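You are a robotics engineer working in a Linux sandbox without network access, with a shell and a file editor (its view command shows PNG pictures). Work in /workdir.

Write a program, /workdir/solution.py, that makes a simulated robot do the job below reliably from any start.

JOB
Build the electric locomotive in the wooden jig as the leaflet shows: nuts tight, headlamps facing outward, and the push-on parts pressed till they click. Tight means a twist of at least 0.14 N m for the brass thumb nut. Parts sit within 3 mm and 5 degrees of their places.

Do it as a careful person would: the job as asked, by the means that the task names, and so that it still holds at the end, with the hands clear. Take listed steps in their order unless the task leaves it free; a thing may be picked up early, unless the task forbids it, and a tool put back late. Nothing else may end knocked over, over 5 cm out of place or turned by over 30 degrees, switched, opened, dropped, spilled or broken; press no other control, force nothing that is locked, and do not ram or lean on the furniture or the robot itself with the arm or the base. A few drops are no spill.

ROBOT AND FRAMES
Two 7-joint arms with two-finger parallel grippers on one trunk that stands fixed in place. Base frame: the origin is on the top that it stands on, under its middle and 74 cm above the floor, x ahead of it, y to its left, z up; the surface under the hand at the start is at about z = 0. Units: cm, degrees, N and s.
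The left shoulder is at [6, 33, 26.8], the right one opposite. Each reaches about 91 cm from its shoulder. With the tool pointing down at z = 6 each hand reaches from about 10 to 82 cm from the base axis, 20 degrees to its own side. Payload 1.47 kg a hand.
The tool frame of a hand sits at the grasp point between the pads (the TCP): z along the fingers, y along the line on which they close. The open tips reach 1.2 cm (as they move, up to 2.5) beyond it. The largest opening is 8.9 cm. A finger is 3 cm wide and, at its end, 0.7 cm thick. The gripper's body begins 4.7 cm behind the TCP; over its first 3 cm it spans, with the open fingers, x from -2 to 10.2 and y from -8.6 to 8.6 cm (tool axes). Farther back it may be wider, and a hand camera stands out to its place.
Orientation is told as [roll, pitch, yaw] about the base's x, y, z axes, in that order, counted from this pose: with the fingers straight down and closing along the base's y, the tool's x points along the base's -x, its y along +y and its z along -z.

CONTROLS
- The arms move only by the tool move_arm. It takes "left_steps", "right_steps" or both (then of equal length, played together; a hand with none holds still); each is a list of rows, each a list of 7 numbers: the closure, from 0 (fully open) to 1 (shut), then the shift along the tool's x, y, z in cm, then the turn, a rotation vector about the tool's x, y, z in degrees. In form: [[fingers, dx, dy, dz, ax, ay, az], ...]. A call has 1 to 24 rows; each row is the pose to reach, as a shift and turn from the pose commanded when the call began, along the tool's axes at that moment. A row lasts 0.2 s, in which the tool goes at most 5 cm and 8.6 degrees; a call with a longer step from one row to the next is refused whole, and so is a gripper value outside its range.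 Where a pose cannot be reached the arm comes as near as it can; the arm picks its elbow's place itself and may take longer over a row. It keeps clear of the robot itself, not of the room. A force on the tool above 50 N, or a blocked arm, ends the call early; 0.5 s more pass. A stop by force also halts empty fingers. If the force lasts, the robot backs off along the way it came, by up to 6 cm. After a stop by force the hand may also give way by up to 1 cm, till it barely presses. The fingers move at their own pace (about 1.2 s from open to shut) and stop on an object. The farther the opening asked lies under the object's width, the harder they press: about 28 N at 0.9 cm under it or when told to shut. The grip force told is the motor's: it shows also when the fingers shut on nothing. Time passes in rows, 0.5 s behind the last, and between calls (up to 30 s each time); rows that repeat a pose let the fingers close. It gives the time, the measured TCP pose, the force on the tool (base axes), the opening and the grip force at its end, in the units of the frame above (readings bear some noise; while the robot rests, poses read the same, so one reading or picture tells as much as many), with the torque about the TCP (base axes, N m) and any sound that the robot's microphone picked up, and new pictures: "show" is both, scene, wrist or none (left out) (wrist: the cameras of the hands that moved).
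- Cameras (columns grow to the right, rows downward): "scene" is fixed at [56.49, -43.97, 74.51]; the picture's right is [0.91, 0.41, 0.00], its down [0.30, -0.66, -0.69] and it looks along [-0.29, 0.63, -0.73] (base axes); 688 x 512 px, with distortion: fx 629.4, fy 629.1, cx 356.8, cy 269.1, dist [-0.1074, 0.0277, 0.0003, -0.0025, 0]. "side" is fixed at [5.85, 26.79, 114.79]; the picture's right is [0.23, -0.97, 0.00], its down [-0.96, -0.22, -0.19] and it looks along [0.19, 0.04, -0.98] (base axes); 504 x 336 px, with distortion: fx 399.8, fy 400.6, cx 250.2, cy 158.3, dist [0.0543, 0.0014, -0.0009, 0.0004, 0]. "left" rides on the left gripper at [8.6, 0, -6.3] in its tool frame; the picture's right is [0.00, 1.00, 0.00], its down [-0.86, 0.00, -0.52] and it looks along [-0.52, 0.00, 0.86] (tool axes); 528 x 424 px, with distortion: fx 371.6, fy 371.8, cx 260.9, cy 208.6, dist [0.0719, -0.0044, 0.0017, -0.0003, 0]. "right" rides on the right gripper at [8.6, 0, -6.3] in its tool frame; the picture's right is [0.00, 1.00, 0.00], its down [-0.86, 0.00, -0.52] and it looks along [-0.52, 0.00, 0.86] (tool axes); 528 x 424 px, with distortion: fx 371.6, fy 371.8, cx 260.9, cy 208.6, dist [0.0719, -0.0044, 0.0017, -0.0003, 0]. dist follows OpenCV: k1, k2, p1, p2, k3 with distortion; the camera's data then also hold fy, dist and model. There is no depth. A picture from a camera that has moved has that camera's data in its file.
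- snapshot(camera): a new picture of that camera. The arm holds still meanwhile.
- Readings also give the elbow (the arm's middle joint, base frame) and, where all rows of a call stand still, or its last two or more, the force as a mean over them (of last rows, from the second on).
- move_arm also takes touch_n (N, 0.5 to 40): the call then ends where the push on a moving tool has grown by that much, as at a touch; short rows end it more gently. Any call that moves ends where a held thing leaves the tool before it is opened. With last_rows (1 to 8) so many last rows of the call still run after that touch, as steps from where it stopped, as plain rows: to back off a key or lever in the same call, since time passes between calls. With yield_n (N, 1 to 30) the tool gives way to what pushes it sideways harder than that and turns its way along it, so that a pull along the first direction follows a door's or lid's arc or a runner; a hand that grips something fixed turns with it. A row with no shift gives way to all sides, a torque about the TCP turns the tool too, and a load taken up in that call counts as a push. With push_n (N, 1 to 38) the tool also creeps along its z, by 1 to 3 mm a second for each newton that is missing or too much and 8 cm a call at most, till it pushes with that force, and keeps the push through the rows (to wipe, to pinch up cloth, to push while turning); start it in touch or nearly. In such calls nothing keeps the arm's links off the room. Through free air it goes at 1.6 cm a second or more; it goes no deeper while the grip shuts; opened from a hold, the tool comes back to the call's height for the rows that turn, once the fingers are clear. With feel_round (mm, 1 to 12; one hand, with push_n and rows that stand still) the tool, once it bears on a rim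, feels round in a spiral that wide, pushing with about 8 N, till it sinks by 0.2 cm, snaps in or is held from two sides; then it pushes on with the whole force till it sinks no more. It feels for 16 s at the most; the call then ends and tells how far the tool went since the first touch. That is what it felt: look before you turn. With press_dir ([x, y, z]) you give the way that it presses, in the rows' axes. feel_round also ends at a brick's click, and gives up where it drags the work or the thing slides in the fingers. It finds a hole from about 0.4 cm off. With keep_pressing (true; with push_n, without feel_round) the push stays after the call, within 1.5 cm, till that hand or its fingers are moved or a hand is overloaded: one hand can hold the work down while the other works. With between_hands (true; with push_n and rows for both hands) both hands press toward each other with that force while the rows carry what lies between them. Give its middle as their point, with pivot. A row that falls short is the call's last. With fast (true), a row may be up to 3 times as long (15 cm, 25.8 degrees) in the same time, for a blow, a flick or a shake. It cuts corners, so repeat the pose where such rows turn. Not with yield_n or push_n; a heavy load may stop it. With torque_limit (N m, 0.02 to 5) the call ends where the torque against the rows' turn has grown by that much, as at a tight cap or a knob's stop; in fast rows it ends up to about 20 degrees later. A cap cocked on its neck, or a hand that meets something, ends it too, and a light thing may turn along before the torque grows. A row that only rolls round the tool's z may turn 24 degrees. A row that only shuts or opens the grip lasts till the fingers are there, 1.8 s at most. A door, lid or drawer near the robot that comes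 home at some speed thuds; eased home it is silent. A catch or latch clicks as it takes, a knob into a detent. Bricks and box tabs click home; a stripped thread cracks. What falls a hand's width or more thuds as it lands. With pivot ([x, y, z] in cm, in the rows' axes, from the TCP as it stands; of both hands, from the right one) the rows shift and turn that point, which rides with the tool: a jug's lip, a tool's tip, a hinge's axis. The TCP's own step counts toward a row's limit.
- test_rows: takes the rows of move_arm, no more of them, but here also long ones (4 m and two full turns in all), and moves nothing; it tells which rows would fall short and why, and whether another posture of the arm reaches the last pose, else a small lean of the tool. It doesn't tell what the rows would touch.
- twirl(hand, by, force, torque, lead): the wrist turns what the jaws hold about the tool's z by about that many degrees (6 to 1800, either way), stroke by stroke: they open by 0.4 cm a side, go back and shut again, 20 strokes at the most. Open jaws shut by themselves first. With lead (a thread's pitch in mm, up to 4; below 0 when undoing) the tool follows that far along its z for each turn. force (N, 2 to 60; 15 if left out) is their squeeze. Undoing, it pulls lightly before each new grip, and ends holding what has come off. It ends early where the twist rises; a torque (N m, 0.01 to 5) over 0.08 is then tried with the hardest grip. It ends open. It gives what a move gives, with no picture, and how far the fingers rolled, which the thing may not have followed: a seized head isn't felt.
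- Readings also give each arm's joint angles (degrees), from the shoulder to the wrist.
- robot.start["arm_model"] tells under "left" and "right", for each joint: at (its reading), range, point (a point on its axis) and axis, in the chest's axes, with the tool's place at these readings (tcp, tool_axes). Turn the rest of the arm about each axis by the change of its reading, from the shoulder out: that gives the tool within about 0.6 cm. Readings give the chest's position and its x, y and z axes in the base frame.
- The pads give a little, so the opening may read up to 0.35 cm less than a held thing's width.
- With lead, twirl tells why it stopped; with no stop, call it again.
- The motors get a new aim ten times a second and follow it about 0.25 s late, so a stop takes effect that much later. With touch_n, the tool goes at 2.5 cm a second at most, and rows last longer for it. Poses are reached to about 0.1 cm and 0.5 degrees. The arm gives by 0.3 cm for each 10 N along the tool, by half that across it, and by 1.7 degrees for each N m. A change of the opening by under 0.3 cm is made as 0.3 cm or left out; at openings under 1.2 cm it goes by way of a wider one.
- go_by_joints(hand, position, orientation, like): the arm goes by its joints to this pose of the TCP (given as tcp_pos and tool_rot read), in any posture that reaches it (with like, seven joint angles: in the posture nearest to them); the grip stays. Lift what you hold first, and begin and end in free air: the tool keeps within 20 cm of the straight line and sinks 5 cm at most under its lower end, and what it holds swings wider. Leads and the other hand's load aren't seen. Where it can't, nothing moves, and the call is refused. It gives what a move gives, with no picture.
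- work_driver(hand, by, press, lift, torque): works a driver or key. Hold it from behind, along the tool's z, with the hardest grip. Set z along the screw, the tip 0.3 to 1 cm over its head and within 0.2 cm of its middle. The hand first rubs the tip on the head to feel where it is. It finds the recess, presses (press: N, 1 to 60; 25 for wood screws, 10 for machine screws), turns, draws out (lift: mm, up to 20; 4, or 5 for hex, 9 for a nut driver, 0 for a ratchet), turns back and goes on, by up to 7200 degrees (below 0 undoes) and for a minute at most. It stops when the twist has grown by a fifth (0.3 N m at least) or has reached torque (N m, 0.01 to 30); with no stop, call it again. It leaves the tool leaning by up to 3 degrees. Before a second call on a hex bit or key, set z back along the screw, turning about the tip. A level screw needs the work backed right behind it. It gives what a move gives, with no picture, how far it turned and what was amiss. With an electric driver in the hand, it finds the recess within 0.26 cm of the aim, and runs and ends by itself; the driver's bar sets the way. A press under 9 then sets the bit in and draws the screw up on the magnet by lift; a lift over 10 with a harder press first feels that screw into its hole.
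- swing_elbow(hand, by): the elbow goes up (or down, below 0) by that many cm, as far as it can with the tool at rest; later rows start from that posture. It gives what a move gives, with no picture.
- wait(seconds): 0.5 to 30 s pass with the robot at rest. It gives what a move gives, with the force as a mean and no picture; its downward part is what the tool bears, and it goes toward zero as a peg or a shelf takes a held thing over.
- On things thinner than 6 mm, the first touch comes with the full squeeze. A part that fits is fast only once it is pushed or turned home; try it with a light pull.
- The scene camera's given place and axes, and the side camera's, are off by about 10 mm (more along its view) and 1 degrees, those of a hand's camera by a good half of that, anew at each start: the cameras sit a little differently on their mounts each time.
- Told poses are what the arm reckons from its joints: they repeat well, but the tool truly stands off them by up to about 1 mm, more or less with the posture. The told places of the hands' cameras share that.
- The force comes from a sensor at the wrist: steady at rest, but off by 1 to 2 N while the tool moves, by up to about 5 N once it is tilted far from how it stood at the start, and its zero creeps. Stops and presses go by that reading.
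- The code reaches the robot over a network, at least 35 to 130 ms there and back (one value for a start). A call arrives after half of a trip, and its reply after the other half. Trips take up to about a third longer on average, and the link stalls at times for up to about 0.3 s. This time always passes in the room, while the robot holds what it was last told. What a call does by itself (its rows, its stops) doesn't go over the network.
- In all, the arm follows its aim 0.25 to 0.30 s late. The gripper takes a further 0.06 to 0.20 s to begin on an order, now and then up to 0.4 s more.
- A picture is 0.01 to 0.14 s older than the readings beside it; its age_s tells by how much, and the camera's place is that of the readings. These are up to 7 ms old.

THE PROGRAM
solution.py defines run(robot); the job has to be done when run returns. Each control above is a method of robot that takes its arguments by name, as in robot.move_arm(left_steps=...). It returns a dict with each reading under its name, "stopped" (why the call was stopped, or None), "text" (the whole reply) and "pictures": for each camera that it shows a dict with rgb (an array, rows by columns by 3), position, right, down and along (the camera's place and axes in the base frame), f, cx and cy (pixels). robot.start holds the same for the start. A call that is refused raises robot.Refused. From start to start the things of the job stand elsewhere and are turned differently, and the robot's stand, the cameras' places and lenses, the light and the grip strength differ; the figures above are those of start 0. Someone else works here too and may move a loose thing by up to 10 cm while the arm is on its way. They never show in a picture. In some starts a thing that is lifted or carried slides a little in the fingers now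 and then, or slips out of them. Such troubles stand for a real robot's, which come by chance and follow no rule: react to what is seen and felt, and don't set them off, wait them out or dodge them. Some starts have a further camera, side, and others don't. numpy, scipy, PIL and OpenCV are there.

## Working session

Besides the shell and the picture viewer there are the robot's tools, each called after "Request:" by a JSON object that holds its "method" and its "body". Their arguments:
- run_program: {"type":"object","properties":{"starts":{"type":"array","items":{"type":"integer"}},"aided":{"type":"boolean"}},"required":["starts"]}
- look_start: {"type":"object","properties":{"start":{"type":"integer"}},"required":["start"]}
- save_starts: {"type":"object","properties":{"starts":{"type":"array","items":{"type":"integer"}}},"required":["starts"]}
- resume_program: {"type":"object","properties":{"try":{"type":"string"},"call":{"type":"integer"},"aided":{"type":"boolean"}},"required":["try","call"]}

Start 0 reads:
time_s: 0.0
left_tcp_pos: [6.87, 73.04, 30.65]
left_tool_rot: [0.0, 0.0, 0.0]
left_ft_force: [0.0, 0.0, 0.0]
left_ft_torque: [0.0, 0.0, 0.0]
left_opening: 8.88
left_gripper_force: 0.0
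left_joint angles: [-86.7, -15.3, -1.8, 119.9, -0.5, 75.4, 91.6]
left_elbow: [5.69, 30.41, 56.5]
right_tcp_pos: [38.65, 6.35, 30.21]
right_tool_rot: [0.0, 0.0, 0.0]
right_ft_force: [0.0, 0.0, 0.0]
right_ft_torque: [0.0, 0.0, 0.0]
right_opening: 8.88
right_gripper_force: 0.0
right_joint angles: [46.3, 6.3, 4.3, 97.3, -0.5, 76.5, -129.4]
right_elbow: [11.51, -26.71, 55.41]
chest position: [0.02, -0.01, 26.8]
chest axes: [[1.0, 0.0, 0.0], [0.0, 1.0, 0.0], [0.0, 0.0, 1.0]]
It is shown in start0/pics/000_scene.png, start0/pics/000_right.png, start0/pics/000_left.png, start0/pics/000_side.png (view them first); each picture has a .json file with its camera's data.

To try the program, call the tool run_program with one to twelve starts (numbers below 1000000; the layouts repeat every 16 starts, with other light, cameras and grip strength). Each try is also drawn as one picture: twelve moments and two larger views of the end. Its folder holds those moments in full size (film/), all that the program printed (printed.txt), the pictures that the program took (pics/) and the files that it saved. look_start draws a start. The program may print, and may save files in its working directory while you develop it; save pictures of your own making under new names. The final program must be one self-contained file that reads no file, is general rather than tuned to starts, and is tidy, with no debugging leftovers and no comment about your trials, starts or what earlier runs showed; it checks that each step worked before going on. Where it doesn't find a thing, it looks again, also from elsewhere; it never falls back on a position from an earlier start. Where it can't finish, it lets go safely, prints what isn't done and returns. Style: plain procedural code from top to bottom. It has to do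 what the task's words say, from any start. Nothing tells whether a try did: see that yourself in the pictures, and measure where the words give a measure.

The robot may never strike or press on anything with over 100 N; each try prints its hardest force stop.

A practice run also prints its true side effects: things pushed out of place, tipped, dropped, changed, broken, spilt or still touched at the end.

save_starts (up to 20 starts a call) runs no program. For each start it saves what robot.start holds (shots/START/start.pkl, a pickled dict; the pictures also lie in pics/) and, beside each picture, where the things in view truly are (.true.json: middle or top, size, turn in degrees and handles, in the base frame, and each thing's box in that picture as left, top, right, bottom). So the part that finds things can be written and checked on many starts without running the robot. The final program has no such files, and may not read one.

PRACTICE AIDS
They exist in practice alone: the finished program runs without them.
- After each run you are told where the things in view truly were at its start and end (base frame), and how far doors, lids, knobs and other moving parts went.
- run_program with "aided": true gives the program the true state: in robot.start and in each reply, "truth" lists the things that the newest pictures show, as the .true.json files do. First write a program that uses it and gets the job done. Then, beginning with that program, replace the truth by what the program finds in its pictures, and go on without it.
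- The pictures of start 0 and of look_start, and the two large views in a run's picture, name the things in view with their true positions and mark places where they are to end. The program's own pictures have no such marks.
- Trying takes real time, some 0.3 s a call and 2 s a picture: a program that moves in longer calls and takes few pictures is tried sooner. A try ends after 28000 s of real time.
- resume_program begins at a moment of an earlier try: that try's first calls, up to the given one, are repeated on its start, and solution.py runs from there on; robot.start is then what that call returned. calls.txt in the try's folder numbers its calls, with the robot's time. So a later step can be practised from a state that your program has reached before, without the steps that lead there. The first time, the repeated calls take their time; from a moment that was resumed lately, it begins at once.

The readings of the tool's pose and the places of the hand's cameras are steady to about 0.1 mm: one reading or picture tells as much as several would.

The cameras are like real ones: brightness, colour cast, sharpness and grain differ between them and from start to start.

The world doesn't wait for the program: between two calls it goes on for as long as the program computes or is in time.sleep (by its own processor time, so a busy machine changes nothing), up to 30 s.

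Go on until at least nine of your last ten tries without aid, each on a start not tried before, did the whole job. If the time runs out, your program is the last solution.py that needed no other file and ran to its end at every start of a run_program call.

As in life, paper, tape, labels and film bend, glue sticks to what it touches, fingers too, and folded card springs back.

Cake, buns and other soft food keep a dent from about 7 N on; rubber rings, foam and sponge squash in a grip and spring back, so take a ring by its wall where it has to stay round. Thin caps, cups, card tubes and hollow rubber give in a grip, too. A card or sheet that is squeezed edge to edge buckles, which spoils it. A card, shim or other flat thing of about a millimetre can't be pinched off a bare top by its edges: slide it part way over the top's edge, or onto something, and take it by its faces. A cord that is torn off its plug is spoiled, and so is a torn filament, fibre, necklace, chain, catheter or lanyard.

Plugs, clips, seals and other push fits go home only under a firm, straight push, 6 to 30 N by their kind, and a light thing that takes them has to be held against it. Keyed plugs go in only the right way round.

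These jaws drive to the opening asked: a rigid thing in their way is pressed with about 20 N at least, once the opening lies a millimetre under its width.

```bash
cd /workdir; ls -laR . | head -50; nproc; free -g; python3 -c "import cv2, scipy, numpy; print(cv2.__version__, scipy.__version__, numpy.__version__)"; pip list 2>/dev/null
```

```text
.:
total 16
drwxr-xr-x  4 agent agent 4096 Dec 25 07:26 .
drwxr-xr-x 22 root  root  4096 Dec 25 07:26 ..
drwxr-xr-x  2 agent agent 4096 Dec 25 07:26 pics
drwxr-xr-x  3 agent agent 4096 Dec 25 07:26 start0

./pics:
total 8
drwxr-xr-x 2 agent agent 4096 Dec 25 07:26 .
drwxr-xr-x 4 agent agent 4096 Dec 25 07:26 ..

./start0:
total 12
drwxr-xr-x 3 agent agent 4096 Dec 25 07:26 .
drwxr-xr-x 4 agent agent 4096 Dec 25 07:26 ..
drwxr-xr-x 2 agent agent 4096 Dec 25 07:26 pics

./start0/pics:
total 1384
drwxr-xr-x 2 agent agent   4096 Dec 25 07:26 .
drwxr-xr-x 3 agent agent   4096 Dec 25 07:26 ..
-rw-r--r-- 1 agent agent    272 Jan  1  1970 000_left.json
-rw-r--r-- 1 agent agent 297444 Jan  1  1970 000_left.png
-rw-r--r-- 1 agent agent    271 Jan  1  1970 000_right.json
-rw-r--r-- 1 agent agent 311116 Jan  1  1970 000_right.png
-rw-r--r-- 1 agent agent    273 Jan  1  1970 000_scene.json
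-rw-r--r-- 1 agent agent 499862 Jan  1  1970 000_scene.png
-rw-r--r-- 1 agent agent    272 Jan  1  1970 000_side.json
-rw-r--r-- 1 agent agent 275889 Jan  1  1970 000_side.png
2
               total        used        free      shared  buff/cache   available
Mem:               3           0           3           0           0           3
Swap:              0           0           0
4.12.0 1.16.1 2.3.5
```

View /workdir/start0/pics/000_scene.png

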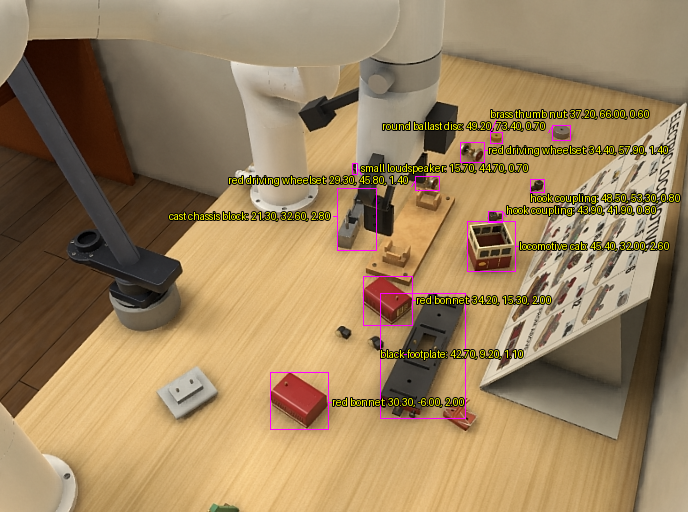

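View /workdir/start0/pics/000_right.png

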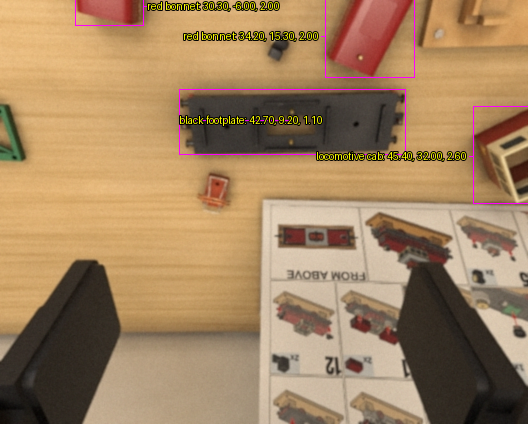

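View /workdir/start0/pics/000_left.png

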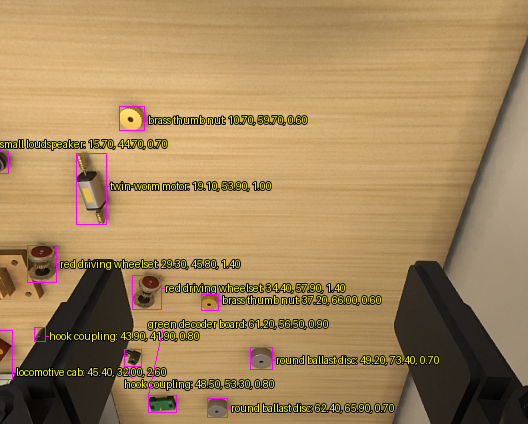

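View /workdir/start0/pics/000_side.png

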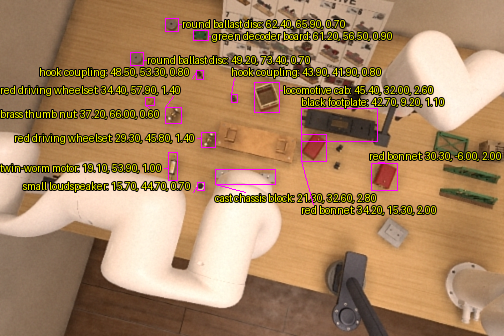

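Request:
{"method": "save_starts", "body": {"starts": [0,1,2,3,4,5,6,7,8,9,10,11,12,13,14,15]}}

```text
shots/0: start.pkl, pics/000_scene.true.json, pics/000_right.true.json, pics/000_left.true.json, pics/000_side.true.json
shots/1: start.pkl, pics/000_scene.true.json, pics/000_right.true.json, pics/000_left.true.json, pics/000_side.true.json
shots/2: start.pkl, pics/000_scene.true.json, pics/000_right.true.json, pics/000_left.true.json, pics/000_side.true.json
shots/3: start.pkl, pics/000_scene.true.json, pics/000_right.true.json, pics/000_left.true.json, pics/000_side.true.json
shots/4: start.pkl, pics/000_scene.true.json, pics/000_right.true.json, pics/000_left.true.json, pics/000_side.true.json
shots/5: start.pkl, pics/000_scene.true.json, pics/000_right.true.json, pics/000_left.true.json, pics/000_side.true.json
shots/6: start.pkl, pics/000_scene.true.json, pics/000_right.true.json, pics/000_left.true.json, pics/000_side.true.json
shots/7: start.pkl, pics/000_scene.true.json, pics/000_right.true.json, pics/000_left.true.json, pics/000_side.true.json
shots/8: start.pkl, pics/000_scene.true.json, pics/000_right.true.json, pics/000_left.true.json, pics/000_side.true.json
shots/9: start.pkl, pics/000_scene.true.json, pics/000_right.true.json, pics/000_left.true.json, pics/000_side.true.json
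shots/10: start.pkl, pics/000_scene.true.json, pics/000_right.true.json, pics/000_left.true.json, pics/000_side.true.json
shots/11: start.pkl, pics/000_scene.true.json, pics/000_right.true.json, pics/000_left.true.json, pics/000_side.true.json
shots/12: start.pkl, pics/000_scene.true.json, pics/000_right.true.json, pics/000_left.true.json, pics/000_side.true.json
shots/13: start.pkl, pics/000_scene.true.json, pics/000_right.true.json, pics/000_left.true.json, pics/000_side.true.json
shots/14: start.pkl, pics/000_scene.true.json, pics/000_right.true.json, pics/000_left.true.json, pics/000_side.true.json
shots/15: start.pkl, pics/000_scene.true.json, pics/000_right.true.json, pics/000_left.true.json, pics/000_side.true.json
```

```bash
cd /workdir; cat start0/pics/*.json; ls -R shots | head -40; cat shots/0/pics/*scene.true.json
```

```text
{"position": [-1.78, 73.05, 36.87], "right": [0.0029, 1.0, 0.0001], "down": [0.8567, -0.0026, 0.5159], "along": [0.5159, -0.0014, -0.8567], "f": 371.6, "cx": 260.9, "cy": 208.6, "fy": 371.8, "dist": [0.0719, -0.0044, 0.0017, -0.0003, 0], "model": "radial", "age_s": 0.121}{"position": [30.05, 6.26, 36.42], "right": [0.0017, 1.0, 0.0004], "down": [0.8567, -0.0016, 0.5157], "along": [0.5157, -0.0006, -0.8567], "f": 371.6, "cx": 260.9, "cy": 208.6, "fy": 371.8, "dist": [0.0719, -0.0044, 0.0017, -0.0003, 0], "model": "radial", "age_s": 0.132}{"position": [56.49, -43.97, 74.51], "right": [0.9099, 0.4149, 0.0], "down": [0.301, -0.6602, -0.6882], "along": [-0.2855, 0.6261, -0.7256], "f": 629.4, "cx": 356.8, "cy": 269.1, "fy": 629.1, "dist": [-0.1074, 0.0277, 0.0003, -0.0025, 0], "model": "radial", "age_s": 0.115}{"position": [5.85, 26.79, 114.79], "right": [0.2288, -0.9735, 0.0], "down": [-0.9554, -0.2246, -0.192], "along": [0.1869, 0.0439, -0.9814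], "f": 399.8, "cx": 250.2, "cy": 158.3, "fy": 400.6, "dist": [0.0543, 0.0014, -0.0009, 0.0004, 0], "model": "radial", "age_s": 0.114}shots:
0
1
10
11
12
13
14
15
2
3
4
5
6
7
8
9

shots/0:
pics
start.pkl

shots/0/pics:
000_left.json
000_left.png
000_left.true.json
000_right.json
000_right.png
000_right.true.json
000_scene.json
000_scene.png
000_scene.true.json
000_side.json
000_side.png
000_side.true.json

shots/1:
pics
start.pkl

{"time_s": 0.0, "things": [{"name": "cast chassis block", "centre": [21.3, 32.6, 2.8], "size": [16.8, 2.4, 5.5], "yaw": -82.0, "tilt": 0, "foot_top_z": [0.0, 5.5], "box": [337, 188, 376, 250]}, {"name": "red driving wheelset", "centre": [29.3, 45.8, 1.4], "size": [2.9, 3.9, 2.9], "yaw": -105.0, "tilt": 11, "foot_top_z": [-0.3, 3.1], "box": [415, 176, 439, 190]}, {"name": "red driving wheelset", "centre": [34.4, 57.9, 1.4], "size": [2.9, 3.9, 2.9], "yaw": -113.0, "tilt": 11, "foot_top_z": [-0.3, 3.1], "box": [460, 142, 484, 162]}, {"name": "twin-worm motor", "centre": [19.1, 53.9, 1.0], "size": [9.0, 1.7, 2.0], "yaw": 3.0, "tilt": 0, "foot_top_z": [0.0, 2.0]}, {"name": "black footplate", "centre": [42.7, 9.2, 1.1], "size": [22.6, 5.8, 2.2], "yaw": 91.0, "tilt": 0, "foot_top_z": [0.0, 2.3], "box": [380, 293, 465, 418]}, {"name": "round ballast disc", "centre": [62.4, 65.9, 0.7], "size": [3.4, 3.4, 1.4], "yaw": -16.0, "tilt": 0, "foot_top_z": [0.0, 1.4]}, {"name": "round ballast disc", "centre": [49.2, 73.4, 0.7], "size": [3.4, 3.4, 1.4], "yaw": 44.0, "tilt": 0, "foot_top_z": [0.0, 1.4], "box": [552, 125, 570, 140]}, {"name": "locomotive cab", "centre": [45.4, 32.0, 2.6], "size": [5.9, 5.6, 5.2], "yaw": 32.0, "tilt": 0, "foot_top_z": [0.0, 5.2], "box": [467, 221, 515, 271]}, {"name": "red bonnet", "centre": [30.3, -6.0, 2.0], "size": [6.2, 4.4, 3.9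], "yaw": 168.0, "tilt": 0, "foot_top_z": [0.0, 3.9], "box": [270, 372, 328, 429]}, {"name": "red bonnet", "centre": [34.2, 15.3, 2.0], "size": [6.2, 4.4, 3.9], "yaw": -21.0, "tilt": 0, "foot_top_z": [0.0, 3.9], "box": [363, 276, 412, 325]}, {"name": "hook coupling", "centre": [43.9, 41.9, 0.8], "size": [2.4, 1.2, 1.5], "yaw": 41.0, "tilt": 0, "foot_top_z": [0.0, 1.5], "box": [488, 211, 502, 222]}, {"name": "hook coupling", "centre": [48.5, 53.3, 0.8], "size": [2.4, 1.2, 1.5], "yaw": -127.0, "tilt": 0, "foot_top_z": [0.0, 1.5], "box": [530, 179, 544, 192]}, {"name": "brass thumb nut", "centre": [10.7, 59.7, 0.6], "size": [2.2, 2.2, 1.1], "yaw": -17.0, "tilt": 0, "foot_top_z": [0.0, 1.1]}, {"name": "brass thumb nut", "centre": [37.2, 66.0, 0.6], "size": [2.2, 2.2, 1.1], "yaw": 40.0, "tilt": 0, "foot_top_z": [0.0, 1.1], "box": [490, 132, 502, 143]}, {"name": "green decoder board", "centre": [61.2, 56.5, 0.9], "size": [2.6, 4.1, 1.7], "yaw": 7.0, "tilt": 0, "foot_top_z": [0.0, 1.7]}, {"name": "small loudspeaker", "centre": [15.7, 44.7, 0.7], "size": [2.2, 2.2, 1.4], "yaw": -2.0, "tilt": 0, "foot_top_z": [0.0, 1.4], "box": [352, 163, 357, 174]}]}
```

```bash
cd /workdir; cat > /tmp/a.py <<'E'
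import pickle, json, glob
s=pickle.load(open('shots/0/start.pkl','rb'))
for k,v in s.items():
    if k=='pictures':
        for c,p in v.items(): print(c,{a:(b if a!='rgb' else b.shape) for a,b in p.items()})
    else: print(k,v)
for i in range(16):
    s=pickle.load(open(f'shots/{i}/start.pkl','rb'))
    print(i,list(s['pictures']), s['left_tcp_pos'], s['right_tcp_pos'], s['left_tool_rot'],s['right_tool_rot'], s['chest position'], s['pictures']['scene']['position'])
    for c in ['scene','side']:
        print(c, len(json.load(open(f'shots/{i}/pics/000_{c}.true.json'))['things']))
E
python3 /tmp/a.py
```

```text
stopped None
text time_s: 0.0
left_tcp_pos: [6.87, 73.04, 30.65]
left_tool_rot: [0.0, 0.0, 0.0]
left_ft_force: [0.0, 0.0, 0.0]
left_ft_torque: [0.0, 0.0, 0.0]
left_opening: 8.88
left_gripper_force: 0.0
left_joint angles: [-86.7, -15.3, -1.8, 119.9, -0.5, 75.4, 91.6]
left_elbow: [5.69, 30.41, 56.5]
right_tcp_pos: [38.65, 6.35, 30.21]
right_tool_rot: [0.0, 0.0, 0.0]
right_ft_force: [0.0, 0.0, 0.0]
right_ft_torque: [0.0, 0.0, 0.0]
right_opening: 8.88
right_gripper_force: 0.0
right_joint angles: [46.3, 6.3, 4.3, 97.3, -0.5, 76.5, -129.4]
right_elbow: [11.51, -26.71, 55.41]
chest position: [0.02, -0.01, 26.8]
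chest axes: [[1.0, 0.0, 0.0], [0.0, 1.0, 0.0], [0.0, 0.0, 1.0]]
time_s 0.0
left_tcp_pos [6.87, 73.04, 30.65]
left_tool_rot [0.0, 0.0, 0.0]
left_ft_force [0.0, 0.0, 0.0]
left_ft_torque [0.0, 0.0, 0.0]
left_opening 8.88
left_gripper_force 0.0
left_joint angles [-86.7, -15.3, -1.8, 119.9, -0.5, 75.4, 91.6]
left_elbow [5.69, 30.41, 56.5]
right_tcp_pos [38.65, 6.35, 30.21]
right_tool_rot [0.0, 0.0, 0.0]
right_ft_force [0.0, 0.0, 0.0]
right_ft_torque [0.0, 0.0, 0.0]
right_opening 8.88
right_gripper_force 0.0
right_joint angles [46.3, 6.3, 4.3, 97.3, -0.5, 76.5, -129.4]
right_elbow [11.51, -26.71, 55.41]
chest position [0.02, -0.01, 26.8]
chest axes [[1.0, 0.0, 0.0], [0.0, 1.0, 0.0], [0.0, 0.0, 1.0]]
scene {'position': array([ 56.49, -43.97,  74.51]), 'right': array([0.9099, 0.4149, 0.    ]), 'down': array([ 0.301 , -0.6602, -0.6882]), 'along': array([-0.2855,  0.6261, -0.7256]), 'f': 629.4, 'cx': 356.8, 'cy': 269.1, 'fy': 629.1, 'dist': array([-0.1074,  0.0277,  0.0003, -0.0025,  0.    ]), 'model': 'radial', 'age_s': 0.115, 'rgb': (512, 688, 3)}
right {'position': array([30.05,  6.26, 36.42]), 'right': array([1.7e-03, 1.0e+00, 4.0e-04]), 'down': array([ 0.8567, -0.0016,  0.5157]), 'along': array([ 5.157e-01, -6.000e-04, -8.567e-01]), 'f': 371.6, 'cx': 260.9, 'cy': 208.6, 'fy': 371.8, 'dist': array([ 0.0719, -0.0044,  0.0017, -0.0003,  0.    ]), 'model': 'radial', 'age_s': 0.132, 'rgb': (424, 528, 3)}
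left {'position': array([-1.78, 73.05, 36.87]), 'right': array([2.9e-03, 1.0e+00, 1.0e-04]), 'down': array([ 0.8567, -0.0026,  0.5159]), 'along': array([ 0.5159, -0.0014, -0.8567]), 'f': 371.6, 'cx': 260.9, 'cy': 208.6, 'fy': 371.8, 'dist': array([ 0.0719, -0.0044,  0.0017, -0.0003,  0.    ]), 'model': 'radial', 'age_s': 0.121, 'rgb': (424, 528, 3)}
side {'position': array([  5.85,  26.79, 114.79]), 'right': array([ 0.2288, -0.9735,  0.    ]), 'down': array([-0.9554, -0.2246, -0.192 ]), 'along': array([ 0.1869,  0.0439, -0.9814]), 'f': 399.8, 'cx': 250.2, 'cy': 158.3, 'fy': 400.6, 'dist': array([ 0.0543,  0.0014, -0.0009,  0.0004,  0.    ]), 'model': 'radial', 'age_s': 0.114, 'rgb': (336, 504, 3)}
arm_model {'left': {'at': [-86.69, -15.28, -1.81, 119.85, -0.49, 75.43, 91.65], 'range': [[-175.0, 175.0], [-116.0, 118.0], [-175.0, 175.0], [-3.0, 181.0], [-175.0, 175.0], [-95.0, 178.0], [-175.0, 175.0]], 'point': [[6.0, 33.0, 0.0], [6.0, 33.0, 0.0], [5.55, 25.29, 28.27], [5.68, 30.35, 29.65], [6.65, 65.44, 28.53], [6.65, 65.44, 28.53], [6.87, 73.03, 18.83]], 'axis': [[0.0, 0.0, -1.0], [-0.9983, 0.0577, 0.0], [0.0152, 0.2631, -0.9646], [-0.9996, 0.0272, -0.0083], [-0.0284, -0.9674, 0.2517], [-0.9996, 0.0294, -0.0001], [-0.0001, 0.0002, 1.0]], 'slides': [False, False, False, False, False, False, False], 'tcp': [6.87, 73.03, 3.85], 'tool_axes': [[-1.0, 0.0006, -0.0001], [0.0006, 1.0, -0.0002], [0.0001, -0.0002, -1.0]]}, 'right': {'at': [46.34, 6.26, 4.25, 97.27, -0.49, 76.46, -129.35], 'range': [[-175.0, 175.0], [-116.0, 118.0], [-175.0, 175.0], [-3.0, 181.0], [-175.0, 175.0], [-95.0, 178.0], [-175.0, 175.0]], 'point': [[6.0, -33.0, 0.0], [6.0, -33.0, 0.0], [8.21, -30.69, 29.13], [11.52, -26.65, 28.56], [33.82, 0.47, 28.09], [33.82, 0.47, 28.09], [38.64, 6.35, 18.39]], 'axis':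 [[0.0, 0.0, 1.0], [-0.7234, 0.6904, 0.0], [0.0753, 0.0789, 0.994], [-0.7724, 0.6351, 0.0081], [0.6161, 0.7522, -0.2337], [-0.7737, 0.6336, -0.0002], [0.0004, 0.0002, -1.0]], 'slides': [False, False, False, False, False, False, False], 'tcp': [38.64, 6.35, 3.41], 'tool_axes': [[-1.0, -0.0006, -0.0004], [-0.0006, 1.0, 0.0002], [0.0004, 0.0002, -1.0]]}}
0 ['scene', 'right', 'left', 'side'] [6.87, 73.04, 30.65] [38.65, 6.35, 30.21] [0.0, 0.0, 0.0] [0.0, 0.0, 0.0] [0.02, -0.01, 26.8] [ 56.49 -43.97  74.51]
scene 16
side 16
1 ['scene', 'right', 'left', 'side'] [45.99, -4.98, 22.9] [39.58, -50.43, 33.73] [0.0, 0.0, 0.0] [0.0, 0.1, 0.1] [-0.01, -0.01, 26.81] [-14.63  -5.26 113.46]
scene 16
side 16
2 ['scene', 'right', 'left', 'side'] [6.82, 73.04, 27.81] [38.69, 5.95, 30.42] [0.1, 0.0, 0.0] [0.0, 0.0, 0.0] [-0.0, 0.01, 26.81] [ 57.27 -84.1   81.32]
scene 16
side 16
3 ['scene', 'right', 'left', 'side'] [45.1, 10.41, 28.19] [39.41, -24.33, 28.67] [-0.1, 0.0, 0.2] [-0.1, -0.1, -0.2] [-0.01, 0.02, 26.8] [ 16.62   0.12 111.16]
scene 16
side 16
4 ['scene', 'right', 'left', 'side'] [46.24, 0.26, 28.01] [45.57, -42.92, 26.11] [-0.1, 0.0, 0.0] [-0.1, 0.1, 0.1] [-0.0, 0.01, 26.81] [ 20.8  -81.83  79.49]
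scene 16
side 16
5 ['scene', 'right', 'left', 'side'] [40.48, 22.43, 28.36] [42.48, -18.33, 25.98] [0.0, 0.1, 0.0] [0.1, -0.1, 0.1] [0.02, -0.0, 26.81] [ -4.4   -2.89 112.02]
scene 16
side 16
6 ['scene', 'right', 'left', 'side'] [36.54, 14.06, 31.63] [35.93, -15.64, 33.66] [0.0, 0.0, 0.0] [0.0, 0.0, 0.1] [0.01, -0.0, 26.8] [  18.81 -110.34   83.08]
scene 16
side 16
7 ['scene', 'right', 'left', 'side'] [46.27, 0.17, 33.5] [46.09, -44.44, 25.43] [0.0, 0.0, 0.0] [0.0, 0.0, 0.1] [0.01, 0.02, 26.8] [ 27.58 -92.96  69.12]
scene 16
side 16
8 ['scene', 'right', 'left', 'side'] [36.6, 13.92, 30.58] [44.35, -22.22, 31.76] [0.0, 0.0, 0.0] [0.0, 0.0, -0.1] [0.01, -0.0, 26.82] [ 47.56 -80.45  79.96]
scene 16
side 16
9 ['scene', 'right', 'left', 'side'] [37.53, 51.93, 34.5] [38.88, 4.73, 35.51] [0.0, 0.0, 0.0] [0.1, 0.0, 0.0] [0.01, 0.01, 26.81] [-20.5  102.34  90.19]
scene 16
side 16
10 ['scene', 'right', 'left', 'side'] [42.16, 32.51, 24.98] [55.57, -8.33, 27.34] [-0.1, 0.0, 0.1] [0.1, 0.0, 0.0] [0.0, -0.01, 26.81] [-13.13 -25.05  92.29]
scene 16
side 16
11 ['scene', 'right', 'left', 'side'] [49.47, 4.63, 26.5] [41.18, -29.07, 25.46] [0.1, -0.1, 0.1] [0.0, 0.1, -0.1] [0.01, -0.03, 26.82] [-21.55 -40.93  98.21]
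scene 16
side 16
12 ['scene', 'right', 'left', 'side'] [33.36, 20.6, 34.82] [43.49, -15.77, 25.66] [-0.2, -0.2, 0.1] [-0.1, -0.1, 0.0] [0.01, -0.01, 26.79] [ 45.01 -71.58  68.88]
scene 16
side 16
13 ['scene', 'right', 'left', 'side'] [38.92, 4.37, 32.52] [41.55, -42.83, 29.06] [0.0, 0.0, 0.1] [-0.1, 0.0, 0.0] [-0.01, -0.01, 26.79] [  21.93 -118.19   86.87]
scene 16
side 16
14 ['scene', 'right', 'left', 'side'] [42.49, 18.24, 28.84] [37.73, -10.7, 32.98] [0.1, -0.1, 0.0] [0.0, 0.0, 0.0] [-0.02, 0.01, 26.8] [ 28.62 -69.12  77.78]
scene 16
side 16
15 ['scene', 'right', 'left', 'side'] [43.98, 14.4, 25.8] [42.63, -26.6, 34.04] [0.1, 0.1, 0.1] [-0.1, 0.0, 0.2] [0.02, -0.01, 26.8] [ -6.05 -58.69  87.28]
scene 16
side 16
```

View /workdir/shots/0/pics/000_side.png

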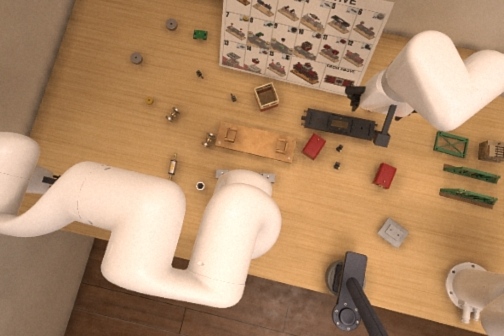

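View /workdir/shots/0/pics/000_scene.png

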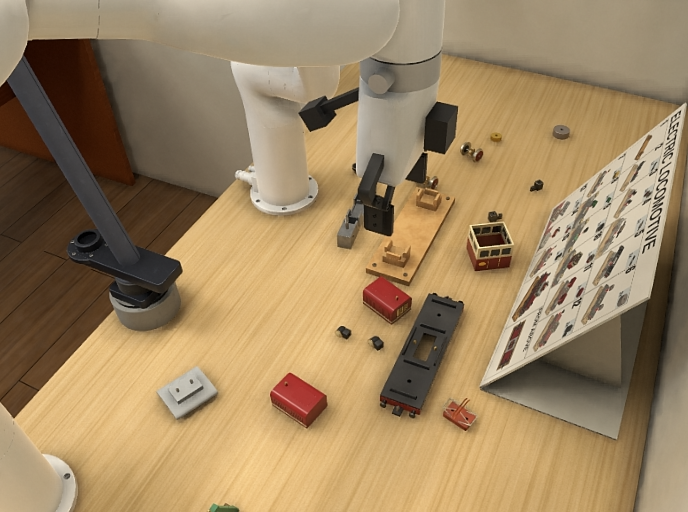

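```bash
cd /workdir; mkdir -p v; cat > /tmp/a.py <<'E'
import cv2, numpy as np
for name,rng in (('a',range(0,4)),('b',range(4,8)),('c',range(8,12)),('d',range(12,16))):
    rows=[]
    for i in rng:
        a=cv2.imread(f'shots/{i}/pics/000_scene.png'); b=cv2.imread(f'shots/{i}/pics/000_side.png')
        print(i,a.shape,b.shape, cv2.imread(f'shots/{i}/pics/000_left.png').shape)
        a=cv2.resize(a,(688,512)); b=cv2.resize(b,(768,512))
        cv2.putText(a,str(i),(10,30),0,1,(0,255,0),2)
        rows.append(np.hstack([a,b]))
    cv2.imwrite(f'v/lay_{name}.png',np.vstack(rows))
E
python3 /tmp/a.py
```

```text
0 (512, 688, 3) (336, 504, 3) (424, 528, 3)
1 (512, 688, 3) (336, 504, 3) (424, 528, 3)
2 (512, 688, 3) (336, 504, 3) (424, 528, 3)
3 (512, 688, 3) (336, 504, 3) (424, 528, 3)
4 (512, 688, 3) (336, 504, 3) (424, 528, 3)
5 (512, 688, 3) (336, 504, 3) (424, 528, 3)
6 (512, 688, 3) (336, 504, 3) (424, 528, 3)
7 (512, 688, 3) (336, 504, 3) (424, 528, 3)
8 (512, 688, 3) (336, 504, 3) (424, 528, 3)
9 (512, 688, 3) (336, 504, 3) (424, 528, 3)
10 (512, 688, 3) (336, 504, 3) (424, 528, 3)
11 (512, 688, 3) (336, 504, 3) (424, 528, 3)
12 (512, 688, 3) (336, 504, 3) (424, 528, 3)
13 (512, 688, 3) (336, 504, 3) (424, 528, 3)
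14 (512, 688, 3) (336, 504, 3) (424, 528, 3)
15 (512, 688, 3) (336, 504, 3) (424, 528, 3)
```

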